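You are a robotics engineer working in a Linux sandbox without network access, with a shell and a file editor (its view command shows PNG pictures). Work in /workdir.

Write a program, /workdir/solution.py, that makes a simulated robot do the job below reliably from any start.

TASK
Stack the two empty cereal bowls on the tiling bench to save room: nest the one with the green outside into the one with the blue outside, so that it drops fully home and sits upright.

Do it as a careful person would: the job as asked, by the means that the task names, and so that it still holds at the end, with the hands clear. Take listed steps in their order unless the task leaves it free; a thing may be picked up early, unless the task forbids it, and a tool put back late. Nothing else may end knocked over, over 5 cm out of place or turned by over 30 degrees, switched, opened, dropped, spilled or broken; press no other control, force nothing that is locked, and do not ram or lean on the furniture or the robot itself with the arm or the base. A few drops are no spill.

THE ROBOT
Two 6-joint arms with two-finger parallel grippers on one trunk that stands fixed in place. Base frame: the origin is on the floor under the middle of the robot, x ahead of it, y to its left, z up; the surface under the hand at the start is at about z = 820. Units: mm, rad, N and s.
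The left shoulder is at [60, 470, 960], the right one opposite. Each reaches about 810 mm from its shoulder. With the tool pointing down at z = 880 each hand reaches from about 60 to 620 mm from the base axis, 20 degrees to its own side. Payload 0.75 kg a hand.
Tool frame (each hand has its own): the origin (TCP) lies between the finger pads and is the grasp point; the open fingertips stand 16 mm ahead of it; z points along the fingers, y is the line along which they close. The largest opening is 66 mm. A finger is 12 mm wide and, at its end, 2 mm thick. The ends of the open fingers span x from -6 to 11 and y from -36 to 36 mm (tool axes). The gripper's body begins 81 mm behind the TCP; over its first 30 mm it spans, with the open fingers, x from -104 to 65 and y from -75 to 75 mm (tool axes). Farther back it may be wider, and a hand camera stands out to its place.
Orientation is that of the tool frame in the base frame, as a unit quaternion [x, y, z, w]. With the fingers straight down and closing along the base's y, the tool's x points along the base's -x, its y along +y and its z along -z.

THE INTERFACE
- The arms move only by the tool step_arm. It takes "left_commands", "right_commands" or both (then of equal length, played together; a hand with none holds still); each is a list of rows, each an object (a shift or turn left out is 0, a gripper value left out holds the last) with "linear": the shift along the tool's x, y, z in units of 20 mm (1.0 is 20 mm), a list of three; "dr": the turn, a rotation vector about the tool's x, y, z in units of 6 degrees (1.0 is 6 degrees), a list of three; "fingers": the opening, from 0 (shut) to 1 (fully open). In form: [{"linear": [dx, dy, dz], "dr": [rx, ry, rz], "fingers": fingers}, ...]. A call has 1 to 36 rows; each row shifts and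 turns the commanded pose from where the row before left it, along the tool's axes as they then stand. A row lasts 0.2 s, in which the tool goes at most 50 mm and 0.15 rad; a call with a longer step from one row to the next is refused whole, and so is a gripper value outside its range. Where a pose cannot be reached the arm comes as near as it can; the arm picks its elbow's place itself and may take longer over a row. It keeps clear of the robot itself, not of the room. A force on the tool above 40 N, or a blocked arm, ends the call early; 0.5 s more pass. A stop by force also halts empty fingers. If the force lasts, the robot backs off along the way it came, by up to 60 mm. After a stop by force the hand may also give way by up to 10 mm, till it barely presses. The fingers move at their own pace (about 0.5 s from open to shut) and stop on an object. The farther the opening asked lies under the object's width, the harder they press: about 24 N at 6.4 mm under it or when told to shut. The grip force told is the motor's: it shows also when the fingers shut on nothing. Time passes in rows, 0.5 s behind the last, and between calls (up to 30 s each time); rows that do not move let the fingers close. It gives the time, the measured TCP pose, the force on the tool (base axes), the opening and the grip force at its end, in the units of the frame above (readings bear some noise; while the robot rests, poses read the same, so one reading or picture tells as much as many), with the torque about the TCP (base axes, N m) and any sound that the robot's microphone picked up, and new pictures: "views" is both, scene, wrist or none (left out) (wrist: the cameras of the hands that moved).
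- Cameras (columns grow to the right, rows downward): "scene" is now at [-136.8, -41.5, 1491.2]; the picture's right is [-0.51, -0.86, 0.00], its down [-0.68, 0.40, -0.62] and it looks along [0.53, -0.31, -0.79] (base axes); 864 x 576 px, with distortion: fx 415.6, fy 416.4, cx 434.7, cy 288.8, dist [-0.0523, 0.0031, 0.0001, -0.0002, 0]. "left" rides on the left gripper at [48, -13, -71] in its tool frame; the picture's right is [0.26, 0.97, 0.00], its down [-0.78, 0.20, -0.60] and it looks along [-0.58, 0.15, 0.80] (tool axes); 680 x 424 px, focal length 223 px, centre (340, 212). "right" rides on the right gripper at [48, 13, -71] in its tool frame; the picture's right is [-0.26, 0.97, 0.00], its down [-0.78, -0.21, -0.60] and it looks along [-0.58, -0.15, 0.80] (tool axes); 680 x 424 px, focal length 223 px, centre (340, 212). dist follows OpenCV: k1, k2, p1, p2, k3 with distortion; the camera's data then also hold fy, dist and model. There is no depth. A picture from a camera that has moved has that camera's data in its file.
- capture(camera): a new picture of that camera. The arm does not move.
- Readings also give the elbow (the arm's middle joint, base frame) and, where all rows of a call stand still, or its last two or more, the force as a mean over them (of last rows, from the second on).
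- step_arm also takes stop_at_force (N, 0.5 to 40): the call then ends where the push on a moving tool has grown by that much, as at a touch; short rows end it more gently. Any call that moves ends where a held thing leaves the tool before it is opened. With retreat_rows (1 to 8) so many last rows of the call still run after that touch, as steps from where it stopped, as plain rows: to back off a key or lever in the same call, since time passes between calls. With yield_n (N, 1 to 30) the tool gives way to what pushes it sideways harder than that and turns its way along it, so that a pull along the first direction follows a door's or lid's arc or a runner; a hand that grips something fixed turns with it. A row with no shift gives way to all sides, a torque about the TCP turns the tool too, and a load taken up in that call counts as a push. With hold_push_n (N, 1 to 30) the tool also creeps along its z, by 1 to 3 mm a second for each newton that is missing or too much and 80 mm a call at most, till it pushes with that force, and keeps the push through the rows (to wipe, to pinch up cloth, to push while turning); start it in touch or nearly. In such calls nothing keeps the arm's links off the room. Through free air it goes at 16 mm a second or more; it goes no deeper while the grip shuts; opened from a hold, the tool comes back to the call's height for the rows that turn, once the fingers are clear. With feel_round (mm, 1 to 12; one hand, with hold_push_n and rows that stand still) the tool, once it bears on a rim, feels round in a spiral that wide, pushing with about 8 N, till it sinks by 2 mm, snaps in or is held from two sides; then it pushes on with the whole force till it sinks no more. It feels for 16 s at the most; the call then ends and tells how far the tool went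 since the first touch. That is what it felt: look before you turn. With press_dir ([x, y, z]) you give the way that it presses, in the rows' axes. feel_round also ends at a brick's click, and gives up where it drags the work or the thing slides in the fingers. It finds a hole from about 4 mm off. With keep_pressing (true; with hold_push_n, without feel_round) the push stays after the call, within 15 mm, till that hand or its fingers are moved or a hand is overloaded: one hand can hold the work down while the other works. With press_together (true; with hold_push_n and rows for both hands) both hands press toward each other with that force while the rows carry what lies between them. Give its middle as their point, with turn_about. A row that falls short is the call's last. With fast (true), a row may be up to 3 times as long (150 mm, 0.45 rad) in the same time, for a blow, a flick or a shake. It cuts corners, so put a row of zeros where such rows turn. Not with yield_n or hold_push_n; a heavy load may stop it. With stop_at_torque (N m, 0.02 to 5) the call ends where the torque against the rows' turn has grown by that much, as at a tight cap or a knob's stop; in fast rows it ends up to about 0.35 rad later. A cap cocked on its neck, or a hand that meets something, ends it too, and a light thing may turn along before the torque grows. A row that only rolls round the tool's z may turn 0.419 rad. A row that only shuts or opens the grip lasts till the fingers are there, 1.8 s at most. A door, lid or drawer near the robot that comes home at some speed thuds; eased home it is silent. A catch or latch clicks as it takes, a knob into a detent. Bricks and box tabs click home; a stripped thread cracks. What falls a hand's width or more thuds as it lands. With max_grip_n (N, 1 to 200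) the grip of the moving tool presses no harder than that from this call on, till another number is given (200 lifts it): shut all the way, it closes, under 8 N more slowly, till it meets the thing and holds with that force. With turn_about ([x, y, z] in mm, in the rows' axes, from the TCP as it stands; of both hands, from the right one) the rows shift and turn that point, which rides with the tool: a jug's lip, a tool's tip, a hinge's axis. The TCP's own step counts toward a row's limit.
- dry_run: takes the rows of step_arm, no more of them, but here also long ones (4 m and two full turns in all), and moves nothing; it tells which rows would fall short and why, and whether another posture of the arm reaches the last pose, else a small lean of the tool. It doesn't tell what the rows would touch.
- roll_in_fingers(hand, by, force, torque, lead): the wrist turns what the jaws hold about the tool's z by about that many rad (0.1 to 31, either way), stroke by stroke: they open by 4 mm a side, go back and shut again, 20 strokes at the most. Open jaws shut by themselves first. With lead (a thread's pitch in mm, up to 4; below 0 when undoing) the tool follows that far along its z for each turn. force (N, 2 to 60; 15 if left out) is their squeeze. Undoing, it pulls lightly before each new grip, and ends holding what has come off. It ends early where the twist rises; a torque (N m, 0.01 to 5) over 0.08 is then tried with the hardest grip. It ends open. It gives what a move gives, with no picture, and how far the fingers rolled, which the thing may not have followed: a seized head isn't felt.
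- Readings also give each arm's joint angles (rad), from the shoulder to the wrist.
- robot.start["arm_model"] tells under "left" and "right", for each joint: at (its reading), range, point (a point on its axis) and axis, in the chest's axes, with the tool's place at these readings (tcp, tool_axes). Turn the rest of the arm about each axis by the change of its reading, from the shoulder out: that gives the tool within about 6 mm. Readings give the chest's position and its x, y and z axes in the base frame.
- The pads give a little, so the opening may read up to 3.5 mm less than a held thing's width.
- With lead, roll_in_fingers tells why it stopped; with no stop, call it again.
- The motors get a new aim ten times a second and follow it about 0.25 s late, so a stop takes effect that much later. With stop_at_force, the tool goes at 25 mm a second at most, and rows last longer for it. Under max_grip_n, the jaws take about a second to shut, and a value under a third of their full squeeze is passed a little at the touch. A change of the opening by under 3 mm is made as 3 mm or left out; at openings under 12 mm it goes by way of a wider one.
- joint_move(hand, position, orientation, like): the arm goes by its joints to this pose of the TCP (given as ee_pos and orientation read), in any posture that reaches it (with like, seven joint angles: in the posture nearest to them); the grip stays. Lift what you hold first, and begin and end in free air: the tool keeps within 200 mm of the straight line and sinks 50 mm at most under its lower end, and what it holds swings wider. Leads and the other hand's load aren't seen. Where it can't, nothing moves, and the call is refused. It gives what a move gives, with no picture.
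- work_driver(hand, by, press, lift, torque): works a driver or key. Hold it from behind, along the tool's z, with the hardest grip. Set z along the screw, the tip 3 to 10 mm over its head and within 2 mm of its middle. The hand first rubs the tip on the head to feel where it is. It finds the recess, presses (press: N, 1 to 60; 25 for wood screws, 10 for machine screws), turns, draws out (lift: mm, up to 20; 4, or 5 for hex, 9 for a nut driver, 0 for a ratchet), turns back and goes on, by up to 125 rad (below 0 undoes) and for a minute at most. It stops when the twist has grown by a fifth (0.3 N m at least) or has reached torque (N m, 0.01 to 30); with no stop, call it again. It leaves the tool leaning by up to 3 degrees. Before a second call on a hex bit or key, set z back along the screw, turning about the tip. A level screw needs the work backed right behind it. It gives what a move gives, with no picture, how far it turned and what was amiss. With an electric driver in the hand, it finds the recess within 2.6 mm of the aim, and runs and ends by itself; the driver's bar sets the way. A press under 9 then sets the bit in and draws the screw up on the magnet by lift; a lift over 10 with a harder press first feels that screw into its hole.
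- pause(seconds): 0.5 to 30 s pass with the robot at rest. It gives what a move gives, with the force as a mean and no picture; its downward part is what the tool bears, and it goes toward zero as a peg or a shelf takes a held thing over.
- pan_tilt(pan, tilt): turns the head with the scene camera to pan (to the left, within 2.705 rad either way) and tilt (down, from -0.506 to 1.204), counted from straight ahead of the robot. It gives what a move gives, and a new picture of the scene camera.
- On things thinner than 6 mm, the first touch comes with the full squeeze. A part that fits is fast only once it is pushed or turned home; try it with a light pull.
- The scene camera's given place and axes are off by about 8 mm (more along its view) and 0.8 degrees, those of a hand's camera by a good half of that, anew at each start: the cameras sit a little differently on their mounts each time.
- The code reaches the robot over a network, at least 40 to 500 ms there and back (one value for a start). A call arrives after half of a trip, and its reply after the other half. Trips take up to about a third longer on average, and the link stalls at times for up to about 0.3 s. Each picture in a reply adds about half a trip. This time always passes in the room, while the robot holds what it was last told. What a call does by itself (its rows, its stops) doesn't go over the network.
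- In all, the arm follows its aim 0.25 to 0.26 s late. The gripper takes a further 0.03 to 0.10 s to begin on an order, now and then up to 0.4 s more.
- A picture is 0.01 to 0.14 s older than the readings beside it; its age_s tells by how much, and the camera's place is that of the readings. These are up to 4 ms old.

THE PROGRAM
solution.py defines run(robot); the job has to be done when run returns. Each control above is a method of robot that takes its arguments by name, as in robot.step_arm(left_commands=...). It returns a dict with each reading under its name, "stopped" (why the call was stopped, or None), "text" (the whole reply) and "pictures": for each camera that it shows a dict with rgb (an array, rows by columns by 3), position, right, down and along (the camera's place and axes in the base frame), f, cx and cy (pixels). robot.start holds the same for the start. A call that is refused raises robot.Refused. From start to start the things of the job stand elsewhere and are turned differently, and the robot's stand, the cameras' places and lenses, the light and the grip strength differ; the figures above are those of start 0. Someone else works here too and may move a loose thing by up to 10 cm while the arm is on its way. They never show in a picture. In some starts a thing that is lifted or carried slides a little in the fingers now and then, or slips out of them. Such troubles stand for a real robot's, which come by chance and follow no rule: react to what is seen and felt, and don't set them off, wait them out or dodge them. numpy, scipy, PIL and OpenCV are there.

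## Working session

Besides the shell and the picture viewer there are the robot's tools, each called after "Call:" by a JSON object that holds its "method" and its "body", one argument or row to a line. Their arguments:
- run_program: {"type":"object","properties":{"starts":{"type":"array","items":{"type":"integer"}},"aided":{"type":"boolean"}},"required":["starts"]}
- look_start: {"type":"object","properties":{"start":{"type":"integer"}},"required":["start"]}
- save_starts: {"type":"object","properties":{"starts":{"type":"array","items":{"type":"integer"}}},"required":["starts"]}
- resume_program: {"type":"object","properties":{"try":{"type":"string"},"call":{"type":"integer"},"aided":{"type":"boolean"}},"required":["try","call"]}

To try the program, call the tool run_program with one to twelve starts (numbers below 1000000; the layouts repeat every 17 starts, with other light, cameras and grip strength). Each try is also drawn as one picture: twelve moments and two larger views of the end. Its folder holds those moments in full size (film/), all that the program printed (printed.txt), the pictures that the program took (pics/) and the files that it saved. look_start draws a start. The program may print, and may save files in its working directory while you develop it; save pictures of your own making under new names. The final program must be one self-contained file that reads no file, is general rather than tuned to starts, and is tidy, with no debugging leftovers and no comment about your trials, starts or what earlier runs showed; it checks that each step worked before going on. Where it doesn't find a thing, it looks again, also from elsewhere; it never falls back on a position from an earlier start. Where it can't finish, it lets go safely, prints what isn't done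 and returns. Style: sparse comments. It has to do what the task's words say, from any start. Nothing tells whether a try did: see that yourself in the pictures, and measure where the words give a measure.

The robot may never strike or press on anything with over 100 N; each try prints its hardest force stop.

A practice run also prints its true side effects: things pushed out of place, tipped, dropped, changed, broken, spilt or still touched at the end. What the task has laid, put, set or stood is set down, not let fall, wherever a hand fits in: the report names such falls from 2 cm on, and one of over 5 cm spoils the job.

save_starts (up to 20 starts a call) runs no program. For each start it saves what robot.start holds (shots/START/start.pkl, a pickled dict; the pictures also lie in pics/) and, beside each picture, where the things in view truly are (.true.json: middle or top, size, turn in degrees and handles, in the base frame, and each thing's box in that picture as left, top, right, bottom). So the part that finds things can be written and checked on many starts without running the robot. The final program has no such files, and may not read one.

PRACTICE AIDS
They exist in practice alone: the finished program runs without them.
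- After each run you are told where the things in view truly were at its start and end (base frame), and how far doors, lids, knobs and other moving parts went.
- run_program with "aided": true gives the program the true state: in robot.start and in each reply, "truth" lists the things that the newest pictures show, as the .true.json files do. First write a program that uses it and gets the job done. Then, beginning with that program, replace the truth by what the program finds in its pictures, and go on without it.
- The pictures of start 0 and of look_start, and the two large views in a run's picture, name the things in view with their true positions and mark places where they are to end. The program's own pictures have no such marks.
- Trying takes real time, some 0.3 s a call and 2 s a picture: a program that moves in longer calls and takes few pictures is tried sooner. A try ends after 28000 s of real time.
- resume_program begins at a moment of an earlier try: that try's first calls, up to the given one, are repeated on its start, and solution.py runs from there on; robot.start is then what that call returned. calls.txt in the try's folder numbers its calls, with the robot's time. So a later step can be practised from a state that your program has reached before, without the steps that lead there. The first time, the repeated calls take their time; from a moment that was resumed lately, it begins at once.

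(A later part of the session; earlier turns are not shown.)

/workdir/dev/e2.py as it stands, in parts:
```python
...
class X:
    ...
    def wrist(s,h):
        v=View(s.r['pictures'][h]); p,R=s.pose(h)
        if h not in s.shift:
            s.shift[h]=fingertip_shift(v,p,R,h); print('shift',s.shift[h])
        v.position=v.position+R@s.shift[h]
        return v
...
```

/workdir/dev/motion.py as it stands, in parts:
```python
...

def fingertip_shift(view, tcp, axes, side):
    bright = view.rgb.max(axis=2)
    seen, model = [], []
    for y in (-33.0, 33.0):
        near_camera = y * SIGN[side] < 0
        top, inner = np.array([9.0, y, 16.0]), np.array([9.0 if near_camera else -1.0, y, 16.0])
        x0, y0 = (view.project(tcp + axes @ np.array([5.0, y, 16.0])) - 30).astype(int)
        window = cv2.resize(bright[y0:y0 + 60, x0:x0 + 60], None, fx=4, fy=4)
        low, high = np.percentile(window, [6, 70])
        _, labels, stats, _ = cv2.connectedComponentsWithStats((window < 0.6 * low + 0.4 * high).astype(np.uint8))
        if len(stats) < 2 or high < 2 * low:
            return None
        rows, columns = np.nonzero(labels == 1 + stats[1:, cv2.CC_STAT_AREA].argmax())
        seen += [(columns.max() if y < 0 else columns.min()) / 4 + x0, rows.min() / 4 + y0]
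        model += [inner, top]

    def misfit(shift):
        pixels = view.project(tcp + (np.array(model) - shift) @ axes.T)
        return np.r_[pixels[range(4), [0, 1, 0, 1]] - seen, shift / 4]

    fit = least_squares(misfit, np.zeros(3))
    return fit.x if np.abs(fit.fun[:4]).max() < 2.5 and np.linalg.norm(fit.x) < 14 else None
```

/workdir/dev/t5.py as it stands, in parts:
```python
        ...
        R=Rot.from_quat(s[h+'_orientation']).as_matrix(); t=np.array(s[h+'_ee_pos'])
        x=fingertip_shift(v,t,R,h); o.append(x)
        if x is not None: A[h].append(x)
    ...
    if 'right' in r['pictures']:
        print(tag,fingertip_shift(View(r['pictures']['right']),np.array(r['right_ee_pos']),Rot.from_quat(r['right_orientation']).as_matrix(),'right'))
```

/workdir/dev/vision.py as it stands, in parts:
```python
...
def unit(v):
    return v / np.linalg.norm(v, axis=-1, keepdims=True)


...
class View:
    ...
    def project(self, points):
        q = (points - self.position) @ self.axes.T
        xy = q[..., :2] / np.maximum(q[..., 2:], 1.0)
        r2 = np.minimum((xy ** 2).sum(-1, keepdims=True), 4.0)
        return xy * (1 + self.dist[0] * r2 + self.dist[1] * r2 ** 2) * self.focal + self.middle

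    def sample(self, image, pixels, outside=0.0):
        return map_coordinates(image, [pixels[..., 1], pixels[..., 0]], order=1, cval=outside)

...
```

Call:
{"method": "run_program", "body": {
  "starts": [0],
  "aided": true
}}

```text
start 0: the program crashed; ended at 11 s after 4 calls; force stops 0; side effects: none; picture: runs/003_start0/film.png
truly, at the start (base frame, mm): cereal bowl middle [457.0, -235.0, 854.0], turned -63.0 degrees; cereal bowl top [409.0, 40.0, 828.0], turned -135.0 degrees; cereal bowl middle [409.0, 40.0, 854.0], turned -135.0 degrees; grout sponge middle [620.0, -25.0, 840.0]; contour gauge finger 20 middle [644.0, 111.0, 830.0], slid to -0.0 (shut -36.0, open 36.0); contour gauge finger 19 middle [645.0, 117.0, 830.0], slid to -0.0 (shut -36.0, open 36.0); contour gauge finger 18 middle [645.0, 123.0, 830.0], slid to -0.0 (shut -36.0, open 36.0); contour gauge finger 17 middle [646.0, 130.0, 830.0], slid to -0.0 (shut -36.0, open 36.0); contour gauge finger 16 middle [646.0, 136.0, 830.0], slid to -0.0 (shut -36.0, open 36.0); contour gauge finger 15 middle [647.0, 142.0, 830.0], slid to -0.0 (shut -36.0, open 36.0); contour gauge finger 14 middle [648.0, 148.0, 830.0], slid to -0.0 (shut -36.0, open 36.0); contour gauge finger 13 middle [648.0, 154.0, 830.0], slid to -0.0 (shut -36.0, open 36.0); contour gauge finger 12 middle [649.0, 160.0, 830.0], slid to -0.0 (shut -36.0, open 36.0); contour gauge finger 11 middle [650.0, 167.0, 830.0], slid to -0.0 (shut -36.0, open 36.0); contour gauge middle [650.0, 170.0, 830.0], turned -96.0 degrees; contour gauge finger 10 middle [650.0, 173.0, 830.0], slid to -0.0 (shut -36.0, open 36.0)
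truly, at the end (base frame, mm): cereal bowl middle [457.0, -235.0, 854.0], turned -63.0 degrees; cereal bowl top [409.0, 40.0, 828.0], turned -135.0 degrees; carpenter pencil middle [590.0, -309.0, 824.0], turned -96.0 degrees; cereal bowl middle [409.0, 40.0, 854.0], turned -135.0 degrees; wall tile middle [690.0, -190.0, 824.0], turned -89.0 degrees; tile cutter carriage middle [675.0, -490.0, 960.0], slid to 0.0 (shut 0.0, open 205.0); tile cutter scoring handle middle [675.0, -490.0, 1051.0], slid to -0.0 (shut 0.0, open 4.0); grout sponge middle [620.0, -25.0, 840.0]; rubbing stone middle [620.0, 350.0, 832.0], turned -170.0 degrees; tile cutter breaker lever middle [796.0, -416.0, 972.0], turned to -0.0 degrees (shut 0.0, open 12.0)
truly, parts that move: contour gauge finger 20 slides from -36 (shut) to 36 (open) mm: -0 at the start, -0 to -0 on the way, -0 at the end; contour gauge finger 19 slides from -36 (shut) to 36 (open) mm: -0 at the start, -0 to -0 on the way, -0 at the end; contour gauge finger 18 slides from -36 (shut) to 36 (open) mm: -0 at the start, -0 to -0 on the way, -0 at the end; contour gauge finger 17 slides from -36 (shut) to 36 (open) mm: -0 at the start, -0 to -0 on the way, -0 at the end; contour gauge finger 16 slides from -36 (shut) to 36 (open) mm: -0 at the start, -0 to -0 on the way, -0 at the end; contour gauge finger 15 slides from -36 (shut) to 36 (open) mm: -0 at the start, -0 to -0 on the way, -0 at the end; contour gauge finger 14 slides from -36 (shut) to 36 (open) mm: -0 at the start, -0 to -0 on the way, -0 at the end; contour gauge finger 13 slides from -36 (shut) to 36 (open) mm: -0 at the start, -0 to -0 on the way, -0 at the end
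: t=3.2 pos=[ 303.3  400.6 1095.7] F=[12.1 -4.4  6.5] T=[0.01, -0.37, 0.05] gap=66.0 grip=0.1 stopped=None 
: t=5.2 pos=[ 299.6 -399.5 1098.9] F=[11.5  4.7  8.7] T=[-0.06, 0.32, 0.02] gap=66.0 grip=0.1 stopped=None 
[405.1  44.7 894.7] n=[-0.8 -0.2] sup=1.00 seen=1.00 {'green': np.float32(0.0), 'blue': np.float32(0.583933)}
[ 454.9 -229.9  888.1] n=[-1.6 -0. ] sup=0.97 seen=1.00 {'green': np.float32(0.7370216), 'blue': np.float32(0.0)}
[731.4 483.7 886.4] n=[ 5.9 -6. ] sup=0.29 seen=1.00 {'green': np.float32(0.0), 'blue': np.float32(0.0)}
[ 633.8 -145.   887.6] n=[5.2 2. ] sup=0.23 seen=1.00 {'green': np.float32(0.0), 'blue': np.float32(0.0)}
===== 0.21 16
back90: t=11.3 pos=[ 375.9 -279.1  980. ] F=[-5.3 -4.3  0.5] T=[-0.25, 0.23, -0.01] gap=66.0 grip=0.0 stopped=None [([457.0, -235.0, 854.0], 0, [820.0, 888.0]), ([409.0, 40.0, 854.0], 0, [820.0, 888.0])]
shift None
Traceback (most recent call last):
  File "solution.py", line 237, in run
    rim=pick(x,h,c,u,lean,depth)
  File "solution.py", line 210, in pick
    v=x.wrist(h)
  File "solution.py", line 196, in wrist
    v.position=v.position+R@s.shift[h]
                          ~^~~~~~~~~~~
ValueError: matmul: Input operand 1 does not have enough dimensions (has 0, gufunc core with signature (n?,k),(k,m?)->(n?,m?) requires 1)
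```

```bash
cd /workdir; ls runs/003_start0/pics; python3 -c "
import cv2, numpy as np
d='runs/003_start0/pics/'
a=cv2.imread(d+'003_scene.png'); b=cv2.imread(d+'004_right.png')
cv2.imwrite('viz/z.png',np.hstack([a[:424,100:764],b]))
"
```

```text
000_left.json
000_left.png
000_right.json
000_right.png
000_scene.json
000_scene.png
004_scene.json
004_scene.png
005_right.json
005_right.png[ WARN:0@0.011] global loadsave.cpp:275 findDecoder imread_('runs/003_start0/pics/003_scene.png'): can't open/read file: check file path/integrity
[ WARN:0@0.011] global loadsave.cpp:275 findDecoder imread_('runs/003_start0/pics/004_right.png'): can't open/read file: check file path/integrity
Traceback (most recent call last):
  File "<string>", line 5, in <module>
    cv2.imwrite('viz/z.png',np.hstack([a[:424,100:764],b]))
                                       ~^^^^^^^^^^^^^^
TypeError: 'NoneType' object is not subscriptable
```

View /workdir/viz/z.png

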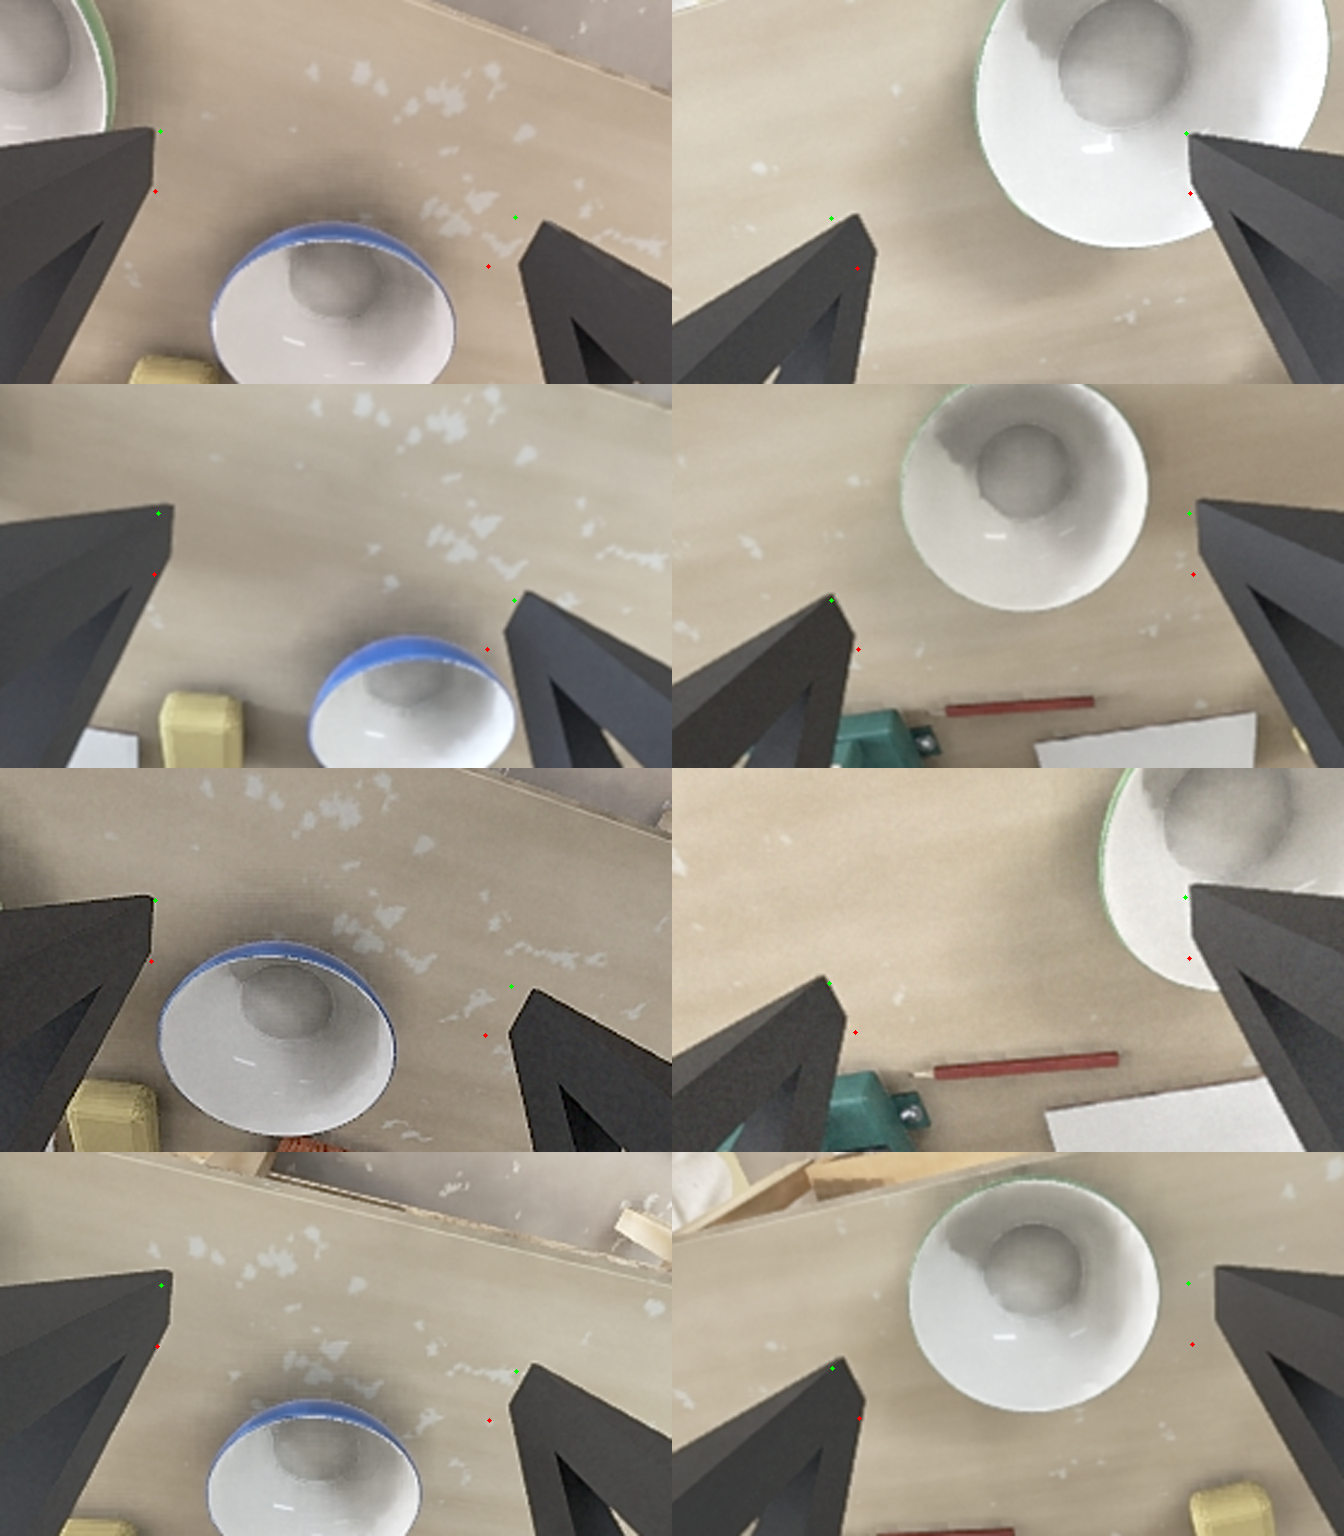

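```bash
cd /workdir; cat > dev/t6.py <<'EOF'
import sys, pickle, json, time
exec(open('dev/vision.py').read()+open('dev/motion.py').read())
np.set_printoptions(precision=2, suppress=True, linewidth=200)
S=[]
for i in range(17):
    s=pickle.load(open(f'shots/{i}/start.pkl','rb'))
    for h in ('left','right'):
        v=View(s['pictures'][h])
        R=Rot.from_quat(s[h+'_orientation']).as_matrix(); t=np.array(s[h+'_ee_pos'])
        x=fingertip_shift(v,t,R,h)
        S.append([i,h,v,t,R,np.zeros(3) if x is None else x])
# outline: back of top edge, top corner, lower corner, back of lower edge
def outline(m):
    return np.array([[m[0],m[1],-14],[m[2],m[3],m[4]],[m[5],33,m[6]],[m[7],33,-14]])
def pts(m):
    o=outline(m); P=[];D=[]
    for sg in (1,-1):
        q=o*[1,sg,1]
        for k,(n,lo,hi) in enumerate(((12,.12,1),(6,.25,.75),(12,.1,1))):
            a,b=(q[1],q[0]) if k==0 else (q[k],q[k+1])
            for f in np.linspace(lo,hi,n):
                P.append(a+f*(b-a)); D.append(sg*unit(q[k+1]-q[k]))
    return np.array(P),np.array(D)
def proj(s,P,sh): return s[2].project(s[3]+(P-sh)@s[4].T)
def meas(s,m,reach):
    P,D=pts(m); a=proj(s,P,s[5]); d=unit(proj(s,P+D,s[5])-a); n=np.stack([-d[:,1],d[:,0]],1)
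    t=np.arange(-reach,reach+.01,.1); v=s[2]; B=v.rgb.max(2)
    L=a[:,None]+t[:,None]*n[:,None]
    g=v.sample(B,L+.7*n[:,None])-v.sample(B,L-.7*n[:,None])
    k=g.argmax(1)
    return a+t[k][:,None]*n,n,g.max(1)>10
m=np.array([14,46,9,34,16,-1,16,-8.])
for reach in (10,8,6,4,3,2,2):
    M=[meas(s,m,reach) for s in S]
    def f(x):
        mm=x[:8]; sh=x[8:].reshape(-1,3); P,_=pts(mm)
        r=[((proj(s,P,d)-q)*n).sum(1)*ok for s,d,(q,n,ok) in zip(S,sh,M)]
        return np.r_[np.concatenate(r),sh.ravel()/10,sh.mean(0)*30]
    o=least_squares(f,np.r_[m,np.concatenate([s[5] for s in S])],loss='soft_l1',f_scale=0.5,max_nfev=12)
    m=o.x[:8]
    for s,d in zip(S,o.x[8:].reshape(-1,3)): s[5]=d
    print(reach,m,np.median(np.abs(o.fun[:60*34])))
print(np.median(o.fun[:60*34].reshape(34,60)[1::2],0))
print(np.median(o.fun[:60*34].reshape(34,60)[0::2],0))
for s in S: print(s[0],s[1],s[5])
print(np.std([s[5] for s in S],0))
ims=[]
for s in S[2:6]:
    im=cv2.resize(s[2].rgb[100:300,160:520,::-1].astype(np.uint8),None,fx=2,fy=2)
    for q in proj(s,pts(m)[0],s[5]): cv2.circle(im,tuple(((q-[160,100]+.5)*2).astype(int)),1,(0,0,255),-1)
    ims.append(im)
cv2.imwrite('viz/z.png',np.vstack([np.hstack(ims[:2]),np.hstack(ims[2:])]))
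EOF
python3 dev/t6.py
```

```text
10 [15.64 45.92 11.34 31.4  12.49 -0.65 16.09 -6.4 ] 0.39771921300073376
8 [15.59 45.72 11.3  31.23 12.18 -0.88 15.69 -6.35] 0.39960012715646775
6 [15.63 45.56 11.35 31.2  12.06 -0.89 15.69 -6.33] 0.39872199668368524
4 [15.65 45.52 11.32 31.24 12.12 -0.89 15.71 -6.33] 0.4009503692734144
3 [15.65 45.52 11.32 31.24 12.11 -0.88 15.72 -6.33] 0.3979029625908532
2 [15.64 45.55 11.31 31.24 12.13 -0.89 15.72 -6.32] 0.39932378529487744
2 [15.65 45.5  11.31 31.24 12.12 -0.88 15.72 -6.32] 0.39895006658162363
[-0.39 -0.31 -0.3  -0.47 -0.3  -0.11 -0.31 -0.3  -0.08 -0.1  -0.   -0.2   0.11 -0.09 -0.39 -0.69 -0.99 -1.1  -1.01 -0.89 -0.7  -0.4  -0.3  -0.08  0.12  0.49  0.6   0.99  1.12  1.41  0.4   0.49  0.29
  0.29  0.29  0.3   0.26  0.3   0.3   0.05  0.01  0.1   0.2   0.31  0.3   0.16  0.21  0.21  0.41  0.4   0.31  0.2   0.11  0.   -0.09 -0.19 -0.2  -0.39 -0.39 -0.78]
[ 0.31  0.31  0.11  0.2   0.01 -0.11 -0.19 -0.19 -0.09 -0.29 -0.21 -0.49 -0.09 -0.01 -0.01 -0.01  0.12  0.17  0.59  0.41  0.38  0.21  0.1   0.01 -0.01 -0.11 -0.28 -0.39 -0.4  -0.7  -0.2  -0.2  -0.1
 -0.11  0.   -0.11  0.    0.19  0.18  0.4   0.1   0.3   0.49  0.03 -0.11 -0.2  -0.5  -0.91 -1.01 -0.91 -0.71 -0.5  -0.28 -0.    0.1   0.4   0.61  0.89  1.2   1.46]
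0 left [-3.17 -4.71 -0.71]
0 right [-4.09  1.73  2.44]
1 left [-1.13 -0.77  7.52]
1 right [ 6.59 -2.17 -6.95]
2 left [ 1.36 -1.84 -1.53]
2 right [ 1.05 -1.8   0.7 ]
3 left [ 2.17  0.42 -4.37]
3 right [ 0.18 -0.82 -1.46]
4 left [ 0.12 -1.92 -0.85]
4 right [-1.51 -0.72 -2.07]
5 left [-0.44 -0.54  5.46]
5 right [ 0.55 -0.98  1.34]
6 left [ 3.63 -2.71 -9.28]
6 right [ 0.3  -1.85 -1.83]
7 left [-0.72  2.6   3.53]
7 right [-0.57 -1.7  -3.37]
8 left [ 0.15 -1.03  0.5 ]
8 right [ 0.39 -4.19  1.73]
9 left [-3.88  2.8   0.99]
9 right [-3.8  -1.46 -0.7 ]
10 left [-0.67  2.7  -0.63]
10 right [-3.27  3.37 -5.19]
11 left [-3.41  0.54 12.08]
11 right [-1.03 -4.4  -3.08]
12 left [1.6  1.71 0.82]
12 right [ 5.82  2.36 -6.63]
13 left [ 5.21 -4.03 -2.95]
13 right [-2.27  7.89  3.  ]
14 left [-2.84  2.2  12.02]
14 right [-4.23 -3.76  5.75]
15 left [-2.65 -0.59 -4.22]
15 right [ 2.68 -2.34  4.92]
16 left [ 0.97 -3.71 -5.86]
16 right [ 6.91 -1.72 -1.12]
[3.   2.69 4.82]
```

```bash
cd /workdir; sed -i 's/\[m\[5\],33,m\[6\]\],\[m\[7\],33,-14\]/[m[5],33,m[6]],[m[7],m[8],-14]/; s/m=np.array(\[14,46,9,34,16,-1,16,-8.\])/m=np.array([15.6,45.5,9,33,16,-1,16,-6.3,33])/; s/x\[:8\]/x[:9]/g; s/x\[8:\]/x[9:]/g; s/for reach in (10,8,6,4,3,2,2)/for reach in (6,4,3,2,2)/; s/^for s in S: print.*//' dev/t6.py; python3 dev/t6.py
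```

```text
6 [ 15.07  47.95   9.31  33.13  16.84  -0.93  16.58 -10.67  35.32] 0.21951704060728966
4 [ 14.91  48.27   9.03  33.32  17.38  -0.98  16.49 -11.78  35.89] 0.2327427887900652
3 [ 14.81  48.38   9.04  33.27  17.22  -1.04  16.42 -11.9   35.93] 0.23744600206924088
2 [ 14.83  48.26   9.01  33.29  17.23  -1.04  16.45 -11.91  35.93] 0.2262237440190307
2 [ 14.83  48.24   9.    33.29  17.24  -1.04  16.43 -11.9   35.93] 0.22157487548986368
[-0.29 -0.29 -0.3  -0.11 -0.29 -0.1  -0.09 -0.23 -0.3  -0.15 -0.06 -0.04 -0.21 -0.21 -0.38 -0.18 -0.23 -0.32 -0.09 -0.09 -0.    0.02  0.09 -0.01  0.08  0.01  0.02  0.01 -0.    0.01  0.29  0.21  0.09
  0.19  0.19  0.1   0.19  0.16  0.2   0.01  0.19  0.11  0.21  0.2   0.19  0.1   0.18  0.09  0.01  0.01  0.09  0.1   0.02 -0.02 -0.09 -0.09 -0.   -0.2  -0.18  0.  ]
[ 0.2   0.2   0.11  0.   -0.   -0.11 -0.19 -0.12 -0.31 -0.2  -0.4  -0.4  -0.08 -0.1  -0.1  -0.11 -0.01 -0.11 -0.1  -0.08 -0.1  -0.1   0.   -0.   -0.01  0.1   0.1   0.09  0.09  0.19 -0.08  0.   -0.01
  0.18  0.09  0.18 -0.    0.1   0.08  0.19  0.27  0.27  0.01 -0.08  0.01  0.21  0.21  0.08  0.    0.01  0.    0.1   0.    0.    0.01 -0.09 -0.08 -0.18 -0.11  0.  ]
[3.11 2.79 4.72]
```

```bash
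cd /workdir; python3 - <<'EOF'
s=open('dev/motion.py').read()
s=s[:s.index('def fingertip_shift')]+'''FINGER_OUTLINE = np.array([[14.8, 48.2, -14.0], [9.0, 33.3, 17.0], [-1.0, 33.0, 16.5], [-11.9, 35.9, -14.0]])


def fingertip_shift(view, tcp, axes):
    """How far the hand camera sits from its given place (tool axes), from the outline of the open fingers."""
    points, tangents = [], []
    for side in (1, -1):
        corners = FINGER_OUTLINE * [1, side, 1]
        for a, b in zip(corners, corners[1:]):
            points += [a + f * (b - a) for f in np.linspace(0.15, 0.85, 8)]
            tangents += [side * unit(b - a)] * 8
    points = tcp + np.array(points) @ axes.T
    along = unit(view.project(points + np.array(tangents) @ axes.T) - view.project(points))
    out = np.stack([-along[:, 1], along[:, 0]], 1)
    bright = view.rgb.max(axis=2)
    best = np.zeros(3)
    for step, count, gap in ((1.6, 11, 2.5), (0.5, 7, 1.2), (0.2, 5, 0.7)):
        steps = step * np.arange(-count, count + 1)
        shifts = best + np.stack(np.meshgrid(steps, steps, steps), -1).reshape(-1, 3)
        pixels = view.project(points - (shifts @ axes.T)[:, None])
        rise = view.sample(bright, pixels + gap * out) - view.sample(bright, pixels - gap * out)
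        k = np.sqrt(np.maximum(rise, 0)).mean(1).argmax()
        best = shifts[k]
    return best, (rise[k] > 10).mean()
'''
open('dev/motion.py','w').write(s)
s=open('dev/t5.py').read().replace("x=fingertip_shift(v,t,R,h); o.append(x)","x,q=fingertip_shift(v,t,R); o+=[x,round(q,2)]").replace(",'right'))","))")
s+='''
import glob
p=json.load(open('runs/003_start0/pics/005_right.json')); p['rgb']=cv2.imread('runs/003_start0/pics/005_right.png')[...,::-1]
r=pickle.load(open('runs/003_start0/log.pkl','rb'))[-1][1]
t0=time.time();print(fingertip_shift(View(p),np.array(r['right_ee_pos']),Rot.from_quat(r['right_orientation']).as_matrix()),time.time()-t0)
'''
open('dev/t5.py','w').write(s)
s=open('dev/e2.py').read().replace("fingertip_shift(v,p,R,h)","fingertip_shift(v,p,R)[0]")
open('dev/e2.py','w').write(s)
EOF
python3 dev/t5.py; cat dev/vision.py dev/motion.py dev/e2.py > solution.py
```

```text
0 [-3.4 -5.3 -0.8] 1.0 [-4.3  2.3  2.5] 1.0
1 [-1.3 -1.3  8. ] 1.0 [ 6.9 -1.8 -7.2] 1.0
2 [ 1.4 -2.4 -1.7] 1.0 [ 0.9 -1.3  1.1] 1.0
3 [ 2.1 -0.2 -4.4] 1.0 [ 0.2 -0.3 -1.5] 1.0
4 [ 0.  -2.5 -0.7] 1.0 [-1.6 -0.2 -2.2] 1.0
5 [-0.5 -1.1  5.8] 1.0 [ 0.5 -0.5  1.2] 0.96
6 [ 3.7 -3.4 -9.7] 1.0 [ 0.2 -1.4 -1.9] 1.0
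7 [-0.8  2.1  3.7] 1.0 [-0.7 -1.3 -3.4] 1.0
8 [ 0.2 -1.6  0.6] 1.0 [ 0.3 -3.9  2. ] 1.0
9 [-4.1  2.5  0.9] 1.0 [-4.  -1.1 -0.6] 0.96
10 [-0.7  2.3 -0.7] 1.0 [-3.5  4.  -5.5] 1.0
11 [-3.5  0.  12.4] 1.0 [-1.1 -4.1 -3.2] 1.0
12 [1.6 1.3 1. ] 1.0 [ 6.1  2.9 -7.1] 0.98
13 [ 5.3 -4.6 -2.9] 1.0 [-2.4  8.8  3. ] 1.0
14 [-3.   1.8 12.4] 1.0 [-4.5 -3.4  6.2] 0.83
15 [-2.9 -1.1 -4.3] 1.0 [ 2.7 -1.8  5.2] 1.0
16 [ 0.9 -4.3 -6. ] 1.0 [ 7.2 -1.3 -1.3] 1.0
left [-0.3 -1.   0.8] [2.6 2.4 5.9]
right [ 0.2 -0.3 -0.7] [3.6 3.1 3.8]
a (array([-4.1,  2.7,  2.5]), np.float64(1.0))
b (array([-4.5,  2.5,  2.8]), np.float64(1.0))
c (array([-4.1,  2.7,  2.7]), np.float64(0.9791666666666666))
d (array([-4.3,  2.7,  2.4]), np.float64(1.0))
e (array([-3.9,  2.7,  2.8]), np.float64(1.0))
f (array([-4.1,  2.7,  2.7]), np.float64(1.0))
shut (array([ 17.3,  17.8, -11.3]), np.float64(0.3333333333333333))
(array([-4.6,  2.4,  2.5]), np.float64(0.9583333333333334)) 0.15385699272155762
```

Call:
{"method": "run_program", "body": {
  "starts": [0],
  "aided": true
}}

```text
start 0: the program ran to its end; ended at 83 s after 36 calls; force stops 0; side effects: none; picture: runs/004_start0/film.png
truly, at the start (base frame, mm): cereal bowl middle [457.0, -235.0, 854.0], turned -63.0 degrees; cereal bowl top [409.0, 40.0, 828.0], turned -135.0 degrees; cereal bowl middle [409.0, 40.0, 854.0], turned -135.0 degrees; grout sponge middle [620.0, -25.0, 840.0]; contour gauge finger 20 middle [644.0, 111.0, 830.0], slid to -0.0 (shut -36.0, open 36.0); contour gauge finger 19 middle [645.0, 117.0, 830.0], slid to -0.0 (shut -36.0, open 36.0); contour gauge finger 18 middle [645.0, 123.0, 830.0], slid to -0.0 (shut -36.0, open 36.0); contour gauge finger 17 middle [646.0, 130.0, 830.0], slid to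 -0.0 (shut -36.0, open 36.0); contour gauge finger 16 middle [646.0, 136.0, 830.0], slid to -0.0 (shut -36.0, open 36.0); contour gauge finger 15 middle [647.0, 142.0, 830.0], slid to -0.0 (shut -36.0, open 36.0); contour gauge finger 14 middle [648.0, 148.0, 830.0], slid to -0.0 (shut -36.0, open 36.0); contour gauge finger 13 middle [648.0, 154.0, 830.0], slid to -0.0 (shut -36.0, open 36.0); contour gauge finger 12 middle [649.0, 160.0, 830.0], slid to -0.0 (shut -36.0, open 36.0); contour gauge finger 11 middle [650.0, 167.0, 830.0], slid to -0.0 (shut -36.0, open 36.0); contour gauge middle [650.0, 170.0, 830.0], turned -96.0 degrees; contour gauge finger 10 middle [650.0, 173.0, 830.0], slid to -0.0 (shut -36.0, open 36.0)
truly, at the end (base frame, mm): cereal bowl middle [452.0, -238.0, 854.0], turned -78.0 degrees; cereal bowl top [409.0, 40.0, 828.0], turned -135.0 degrees; carpenter pencil middle [590.0, -309.0, 824.0], turned -96.0 degrees; cereal bowl middle [409.0, 40.0, 854.0], turned -135.0 degrees; wall tile middle [690.0, -190.0, 824.0], turned -89.0 degrees; tile cutter carriage middle [675.0, -490.0, 960.0], slid to 0.0 (shut 0.0, open 205.0); grout sponge middle [620.0, -25.0, 840.0]; tile cutter scoring handle middle [675.0, -490.0, 1051.0], slid to -0.0 (shut 0.0, open 4.0); rubbing stone middle [620.0, 350.0, 832.0], turned -170.0 degrees; tile cutter breaker lever middle [796.0, -416.0, 972.0], turned to -0.0 degrees (shut 0.0, open 12.0)
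truly, parts that move: contour gauge finger 20 slides from -36 (shut) to 36 (open) mm: -0 at the start, -0 to -0 on the way, -0 at the end; contour gauge finger 19 slides from -36 (shut) to 36 (open) mm: -0 at the start, -0 to -0 on the way, -0 at the end; contour gauge finger 18 slides from -36 (shut) to 36 (open) mm: -0 at the start, -0 to -0 on the way, -0 at the end; contour gauge finger 17 slides from -36 (shut) to 36 (open) mm: -0 at the start, -0 to -0 on the way, -0 at the end; contour gauge finger 16 slides from -36 (shut) to 36 (open) mm: -0 at the start, -0 to -0 on the way, -0 at the end; contour gauge finger 15 slides from -36 (shut) to 36 (open) mm: -0 at the start, -0 to -0 on the way, -0 at the end; contour gauge finger 14 slides from -36 (shut) to 36 (open) mm: -0 at the start, -0 to -0 on the way, -0 at the end; contour gauge finger 13 slides from -36 (shut) to 36 (open) mm: -0 at the start, -0 to -0 on the way, -0 at the end
 888.0])]
   rim [ 451.1 -241.9  886.8] n=[0.1 0.9] sup=0.75 seen=0.77 to go [-1.4  0.   8.2]
back0: t=64.1 pos=[ 391.  -280.1  872.8] F=[-0.1 -2.   4.6] T=[-0.05, 0.16, -0.02] gap=66.0 grip=0.1 stopped=None [([449.0, -238.0, 854.0], 0, [820.0, 888.0]), ([409.0, 40.0, 854.0], 0, [820.0, 888.0])]
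   rim [ 451.  -241.6  887. ] n=[0.1 0.8] sup=0.57 seen=0.61 to go [-1.5 -1.6 -0.9]
shut: t=66.3 pos=[ 391.3 -280.1  872.3] F=[1.1 0.6 6.8] T=[-0.2, 0.07, 0.04] gap=10.3 grip=23.5 stopped=None [([449.0, -239.0, 854.0], 0, [820.0, 888.0]), ([409.0, 40.0, 854.0], 0, [820.0, 888.0])]
   held wrist [ 450.7 -242.9  887.1] n=[-0.2  0.8] sup=0.42 seen=0.52 in tool [ -0.9 -71.6   2.1] [  0.3 -13.7 -55.6] expected [ -1.8 -72.4   2.4] [  0.3 -14.  -55.6]
   held scene [ 452.8 -235.8  882.1] n=[-2. -0.] sup=0.53 seen=0.57
lift: t=68.9 pos=[ 384.8 -283.1  931. ] F=[ -2.   -0.1 -13.4] T=[-0.03, -0.11, 0.05] gap=10.1 grip=24.0 stopped=None [([439.0, -245.0, 900.0], 11, [849.0, 952.0]), ([409.0, 40.0, 854.0], 0, [820.0, 888.0])]
   held wrist [ 447.2 -245.3  933.1] n=[9.  6.8] sup=0.49 seen=0.59 in tool [  0.1 -72.1  11. ] [ -0.3 -21.1 -53.2] expected [ -1.8 -72.4   2.4] [  0.3 -14.  -55.6]
   held scene [ 464.5 -242.4  912.5] n=[6.6 6.9] sup=0.60 seen=0.62
wait: t=74.0 pos=[ 386.  -282.6  933.4] F=[  4.3   2.4 -10.9] T=[-0.06, -0.13, 0.05] gap=10.0 grip=23.9 stopped=None [([441.0, -244.0, 903.0], 10, [852.0, 954.0]), ([409.0, 40.0, 854.0], 0, [820.0, 888.0])]
   held wrist [ 448.2 -244.9  935.6] n=[8.8 6.6] sup=0.47 seen=0.59 in tool [ -0.2 -71.9  11.3] [ -0.2 -21.2 -53.2] expected [ -1.8 -72.4   2.4] [  0.3 -14.  -55.6]
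   held scene [ 458.7 -240.1  922. ] n=[6.9 6.1] sup=0.57 seen=0.62
level: t=76.0 pos=[ 395.3 -275.1  900.9] F=[ 8.8  6.4 -2.1] T=[-0.4, 0.48, 0.03] gap=10.0 grip=24.5 stopped=None [([455.0, -235.0, 885.0], 1, [850.0, 921.0]), ([409.0, 40.0, 854.0], 0, [820.0, 888.0])]
down: t=78.2 pos=[ 391.5 -277.5  878.7] F=[2.  2.3 3.9] T=[-0.3, 0.54, 0.02] gap=10.0 grip=23.8 stopped=None [([452.0, -238.0, 863.0], 1, [828.0, 899.0]), ([409.0, 40.0, 854.0], 0, [820.0, 888.0])]
open: t=81.4 pos=[ 391.6 -278.2  878.4] F=[ 0.6 -0.7  2.2] T=[-0.08, 0.25, -0.01] gap=66.0 grip=0.1 stopped=None [([452.0, -238.0, 854.0], 0, [820.0, 888.0]), ([409.0, 40.0, 854.0], 0, [820.0, 888.0])]
away: t=82.8 pos=[ 366.2 -292.8  932.4] F=[ -0.6  -1.4 -10. ] T=[0.2, -0.23, -0.02] gap=66.0 grip=0.0 stopped=None [([452.0, -238.0, 854.0], 0, [820.0, 888.0]), ([409.0, 40.0, 854.0], 0, [820.0, 888.0])]
```

```bash
cd /workdir; sed 's/, (\[409.0, 40.0, 854.0\], 0, \[820.0, 888.0\])//; s/T=\[[^]]*\] //; s/stopped=None//' runs/004_start0/printed.txt | sed -n 7,58p; ls runs/004_start0/pics | grep png | tr '\n' ' '; cat > dev/mont.py <<'EOF'
import sys,pickle,cv2,numpy as np
# usage: mont.py run idx...   (scene crop + wrist for each logged step)
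log=pickle.load(open(sys.argv[1]+'/log.pkl','rb'))
rows=[]
for k in sys.argv[2:]:
    tag,r=log[int(k)]; P=r['pictures']
    a=cv2.resize(P['scene']['rgb'][130:342,290:630],None,fx=2,fy=2) if 'scene' in P else np.zeros((424,680,3),np.uint8)
    w=[P[h]['rgb'] for h in ('left','right') if h in P]
    im=np.hstack([a,w[0] if w else np.zeros((424,680,3),np.uint8)])[...,::-1].copy()
    cv2.putText(im,f'{k} {tag}',(10,30),0,1,(0,0,255),2); rows.append(im)
cv2.imwrite('viz/z.png',np.vstack(rows))
EOF
python3 dev/mont.py runs/004_start0 3 4 5
```

```text
===== 0.21 16
back90: t=11.3 pos=[ 375.9 -280.1  979.8] F=[-6.1 -5.  -0.2] gap=66.0 grip=0.0  [([457.0, -235.0, 854.0], 0, [820.0, 888.0])]
shift [-4.5  2.5  2.3]
   rim [ 459.9 -242.9  887.5] n=[-0.2  1.6] sup=0.93 seen=0.93 to go [ 9.5  0.5 93.4]
back30: t=12.9 pos=[ 392.9 -279.7  922. ] F=[2.2 2.9 6.8] gap=66.0 grip=0.1  [([457.0, -235.0, 854.0], 0, [820.0, 888.0])]
   rim [ 459.3 -240.2  887.4] n=[-0.2  1.3] sup=0.87 seen=0.87 to go [ 0.1  2.8 34.1]
back6: t=14.5 pos=[ 397.4 -279.6  891.4] F=[2.5 0.2 6.7] gap=66.0 grip=0.1  [([457.0, -235.0, 854.0], 0, [820.0, 888.0])]
   rim [ 458.9 -239.4  887.1] n=[-0.   1.2] sup=0.80 seen=0.81 to go [-2.5  0.5  3.5]
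back0: t=15.7 pos=[ 396.7 -277.9  888. ] F=[3.4 1.4 7.1] gap=66.0 grip=0.0  [([457.0, -235.0, 854.0], 0, [820.0, 888.0])]
   rim [ 458.8 -239.2  887.1] n=[-0.   1.2] sup=0.78 seen=0.79 to go [-0.8  0.1  0.1]
shut: t=18.1 pos=[ 396.4 -277.   886.8] F=[-1.9 -0.3  3.5] gap=4.9 grip=24.3  [([457.0, -238.0, 854.0], 1, [819.0, 890.0])]
   held wrist [ 458.3 -242.   887.9] n=[-0.1  0.3] sup=0.41 seen=0.42 in tool [  2.5 -69.9  13.1] [  0.6 -11.4 -56.1] expected [  0.4 -71.6  14.2] [ -0.1 -12.  -56. ]
   held scene [ 449.7 -231.3  893. ] n=[-1.8 -1.4] sup=0.55 seen=0.57
lift: t=20.7 pos=[ 392.6 -279.2  948.3] F=[ -0.2  -0.6 -13.8] gap=4.2 grip=24.1  [([449.0, -243.0, 904.0], 9, [857.0, 951.0])]
   held wrist [ 457.4 -245.7  935.7] n=[8.2 5.1] sup=0.49 seen=0.53 in tool [  5.  -70.1  23.1] [  0.9 -17.7 -54.5] expected [  0.4 -71.6  14.2] [ -0.1 -12.  -56. ]
   held scene [ 457.3 -237.9  931.8] n=[7.  4.3] sup=0.55 seen=0.65
wait: t=25.7 pos=[ 393.6 -278.3  950.5] F=[  1.8   1.3 -11.2] gap=4.2 grip=24.1  [([450.0, -243.0, 906.0], 9, [860.0, 953.0])]
   held wrist [ 458.5 -244.9  938.4] n=[8. 5.] sup=0.48 seen=0.53 in tool [  5.1 -70.1  23.1] [  0.9 -18.  -54.4] expected [  0.4 -71.6  14.2] [ -0.1 -12.  -56. ]
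   held scene [ 456.2 -236.2  936.7] n=[7.3 4.6] sup=0.55 seen=0.64
level: t=27.6 pos=[ 397.1 -273.2  910.8] F=[13.8  7.2 -4.2] gap=4.2 grip=23.7  [([460.0, -236.0, 878.0], 1, [843.0, 913.0])]
down: t=29.6 pos=[ 394.5 -271.9  899.7] F=[2.9 0.7 4. ] gap=4.2 grip=23.8  [([458.0, -234.0, 869.0], 2, [833.0, 905.0])]
open: t=32.5 pos=[ 394.4 -272.6  898.9] F=[3.4 0.6 2.4] gap=65.8 grip=0.0  [([458.0, -234.0, 854.0], 0, [820.0, 888.0])]
away: t=34.0 pos=[ 369.4 -284.   953. ] F=[-0.5 -0.8 -9.7] gap=65.8 grip=0.0  [([458.0, -234.0, 854.0], 0, [820.0, 888.0])]
===== 0.21 22
back90: t=35.1 pos=[ 376.1 -276.   981.2] F=[-11.2  -6.3  -5.1] gap=65.8 grip=0.1  [([458.0, -234.0, 854.0], 0, [820.0, 888.0])]
   rim [ 461.4 -241.7  887.8] n=[-0.   1.4] sup=0.83 seen=0.83 to go [ 13.1   1.1 100.5]
back30: t=36.7 pos=[ 397.4 -277.5  917.6] F=[2.9 3.5 7. ] gap=65.8 grip=0.1  [([458.0, -234.0, 854.0], 0, [820.0, 888.0])]
   rim [ 460.8 -239.2  887.2] n=[-0.1  1.2] sup=0.87 seen=0.87 to go [-0.3  5.  35.3]
back6: t=38.3 pos=[ 399.8 -277.6  885.7] F=[-1.3 -0.3  4.7] gap=65.8 grip=0.0  [([458.0, -234.0, 854.0], 0, [820.0, 888.0])]
   rim [ 460.5 -237.9  886.7] n=[0.1 1.1] sup=0.73 seen=0.78 to go [-2.4  0.3  4.1]
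back0: t=39.5 pos=[ 399.4 -277.5  881.8] F=[ 1.6 -0.4  5.9] gap=65.8 grip=0.1  [([458.0, -234.0, 854.0], 0, [820.0, 888.0])]
   rim [ 460.2 -237.9  887.3] n=[-0.1  1.1] sup=0.64 seen=0.66 to go [-2.2 -0.6 -0.2]
shut: t=42.1 pos=[ 399.4 -276.3  881.6] F=[-2.7 -1.1  4.6] gap=4.2 grip=24.2  [([463.0, -244.0, 856.0], 3, [818.0, 893.0])]
   held wrist [ 462.7 -248.3  888.7] n=[-2.6  0.2] sup=0.30 seen=0.31 in tool [  9.1 -68.7   6.8] [ -0.3  -9.3 -56.5] expected [ -1.2 -71.6   8.7] [  0.2 -11.9 -56. ]
   held scene [ 456.5 -238.3  891.8] n=[-3.8 -1.4] sup=0.51 seen=0.53
lift: t=44.8 pos=[ 394.4 -278.6  941.3] F=[ -1.2  -0.8 -13.9] gap=4.7 grip=24.0  [([438.0, -257.0, 867.0], 30, [790.0, 944.0])]
   held wrist [ 467.4 -234.1  925. ] n=[2.7 2.5] sup=0.00 seen=0.00 in tool [ -0.4 -82.2  28.5] [  0.2 -11.9 -56. ] expected [ -1.2 -71.6   8.7] [  0.2 -11.9 -56. ]
   held scene [ 453.9 -227.6  929. ] n=[ 5.9 -4. ] sup=0.24 seen=0.68
wait: t=49.8 pos=[ 395.4 -278.1  943.8] F=[  2.3   0.8 -10.9] gap=4.7 grip=24.2  [([440.0, -256.0, 869.0], 30, [792.0, 946.0])]
   held wrist [ 462.6 -233.2  925.6] n=[-6.5 12.3] sup=0.14 seen=0.56 in tool [ -3.8 -77.1  30.1] [-12.9  -9.3 -55. ] expected [ -1.2 -71.6   8.7] [  0.2 -11.9 -56. ]
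   held scene [ 465.8 -224.8  915.4] n=[-4.2 11.6] sup=0.15 seen=0.74
level: t=51.5 pos=[ 399.3 -284.2  940.2] F=[2.2 2.2 4.6] gap=4.9 grip=24.1  [([437.0, -249.0, 867.0], 32, [797.0, 937.0])]
down: t=54.1 pos=[ 395.6 -285.   909. ] F=[ 1.2 -1.2 10. ] gap=3.0 grip=24.1  [([455.0, -243.0, 860.0], 12, [806.0, 915.0])]
open: t=57.2 pos=[ 395.4 -285.   908.5] F=[2.3 0.3 0.1] gap=66.0 grip=0.0  [([449.0, -238.0, 854.0], 0, [820.0, 888.0])]
away: t=58.5 pos=[ 390.7 -304.9  958.3] F=[-2.1  0.4 -9.3] gap=66.0 grip=0.0  [([449.0, -238.0, 854.0], 0, [820.0, 888.0])]
===== 0.25 30
back90: t=59.9 pos=[ 381.  -278.3  967.7] F=[12.   7.6  2.9] gap=66.0 grip=0.0  [([449.0, -238.0, 854.0], 0, [820.0, 888.0])]
   rim [ 452.  -244.5  887.4] n=[0.  1.2] sup=0.88 seen=0.88 to go [ 6.6 14.  92.5]
back30: t=61.3 pos=[ 386.2 -280.8  912.7] F=[1.3 0.1 4.5] gap=66.0 grip=0.1  [([449.0, -238.0, 854.0], 0, [820.0, 888.0])]
   rim [ 451.4 -242.9  886.8] n=[-0.  1.] sup=0.87 seen=0.88 to go [ 1.1  3.9 39. ]
back6: t=62.9 pos=[ 390.5 -280.4  881.9] F=[2.8 2.5 6.8] gap=66.0 grip=0.0  [([449.0, -238.0, 854.0], 0, [820.0, 888.0])]
   rim [ 451.1 -241.9  886.8] n=[0.1 0.9] sup=0.75 seen=0.77 to go [-1.4  0.   8.2]
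000_left.png 000_right.png 000_scene.png 004_scene.png 005_right.png 006_right.png 008_right.png 009_right.png 010_right.png 010_scene.png 011_right.png 011_scene.png 012_right.png 012_scene.png 013_right.png 013_scene.png 014_right.png 014_scene.png 015_right.png 016_scene.png 017_right.png 018_right.png 019_right.png 020_right.png 022_right.png 022_scene.png 023_right.png 023_scene.png 024_right.png 024_scene.png 025_right.png 025_scene.png 026_right.png 026_scene.png 027_right.png 028_scene.png 029_right.png 030_right.png 031_right.png 032_right.png 034_right.png 034_scene.png 035_right.png 035_scene.png 036_right.png 036_scene.png 037_right.png 037_scene.png 038_right.png 038_scene.png 039_right.png 040_scene.png 
```

View /workdir/viz/z.png

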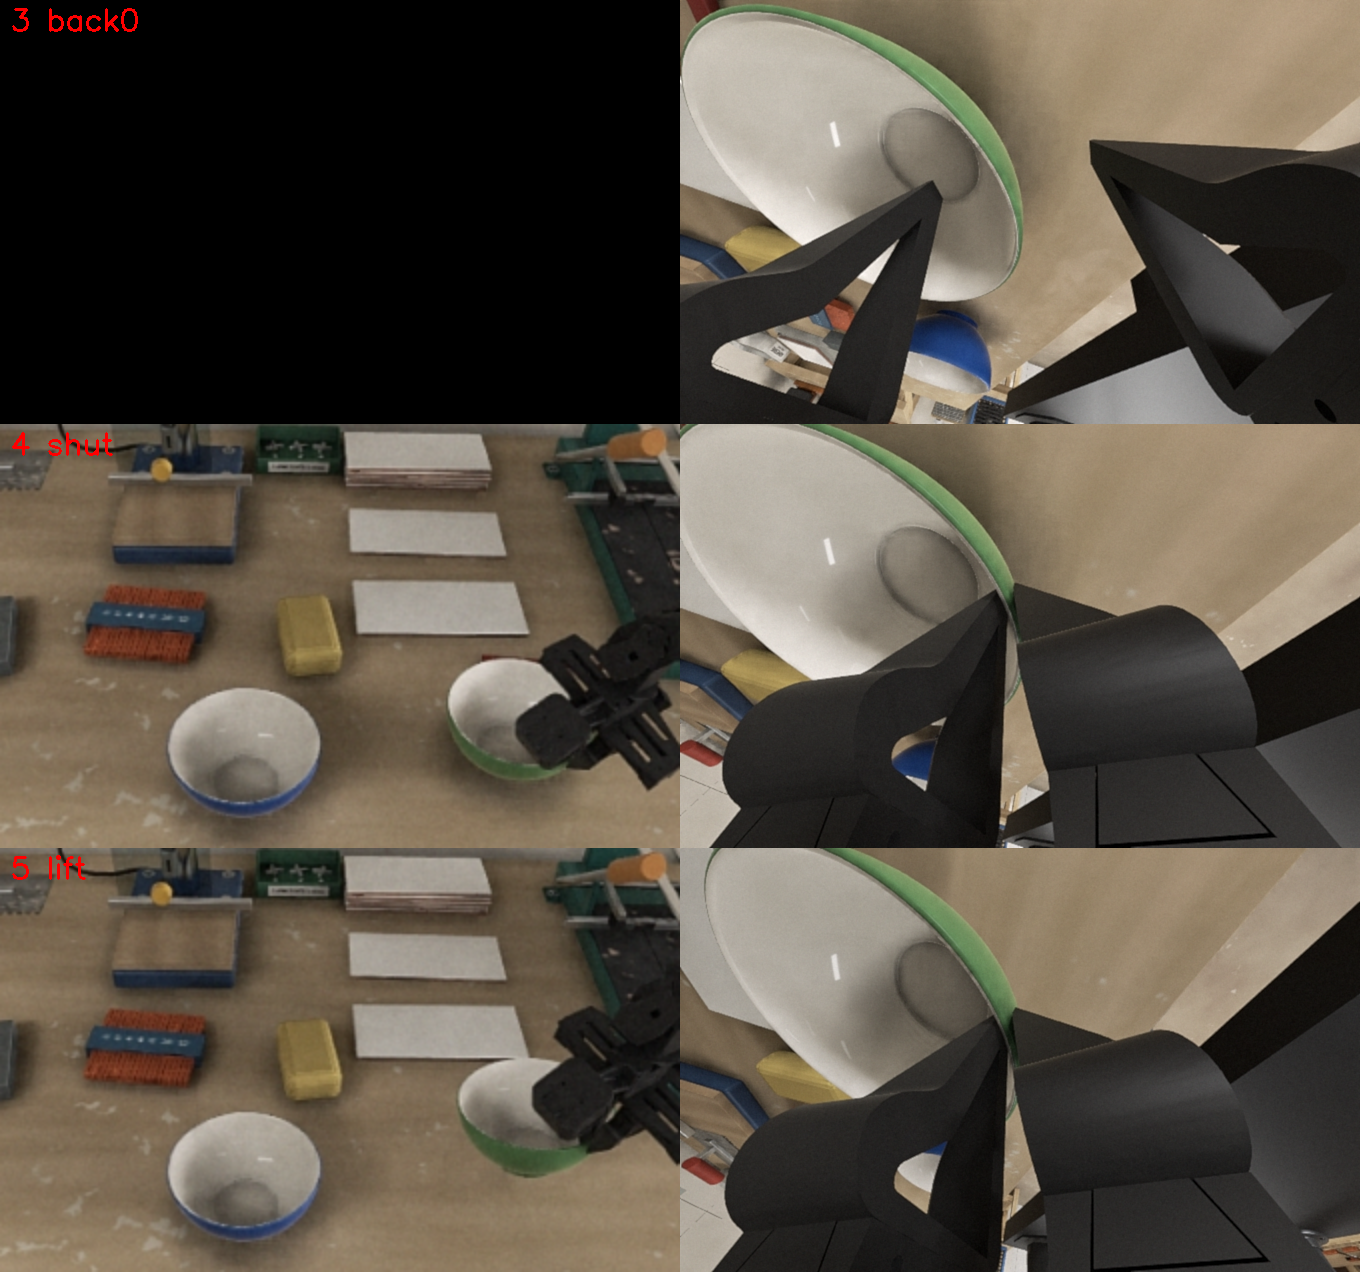

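```bash
cd /workdir; python3 dev/mont.py runs/004_start0 15 16 27
```

```text
(no output)
```

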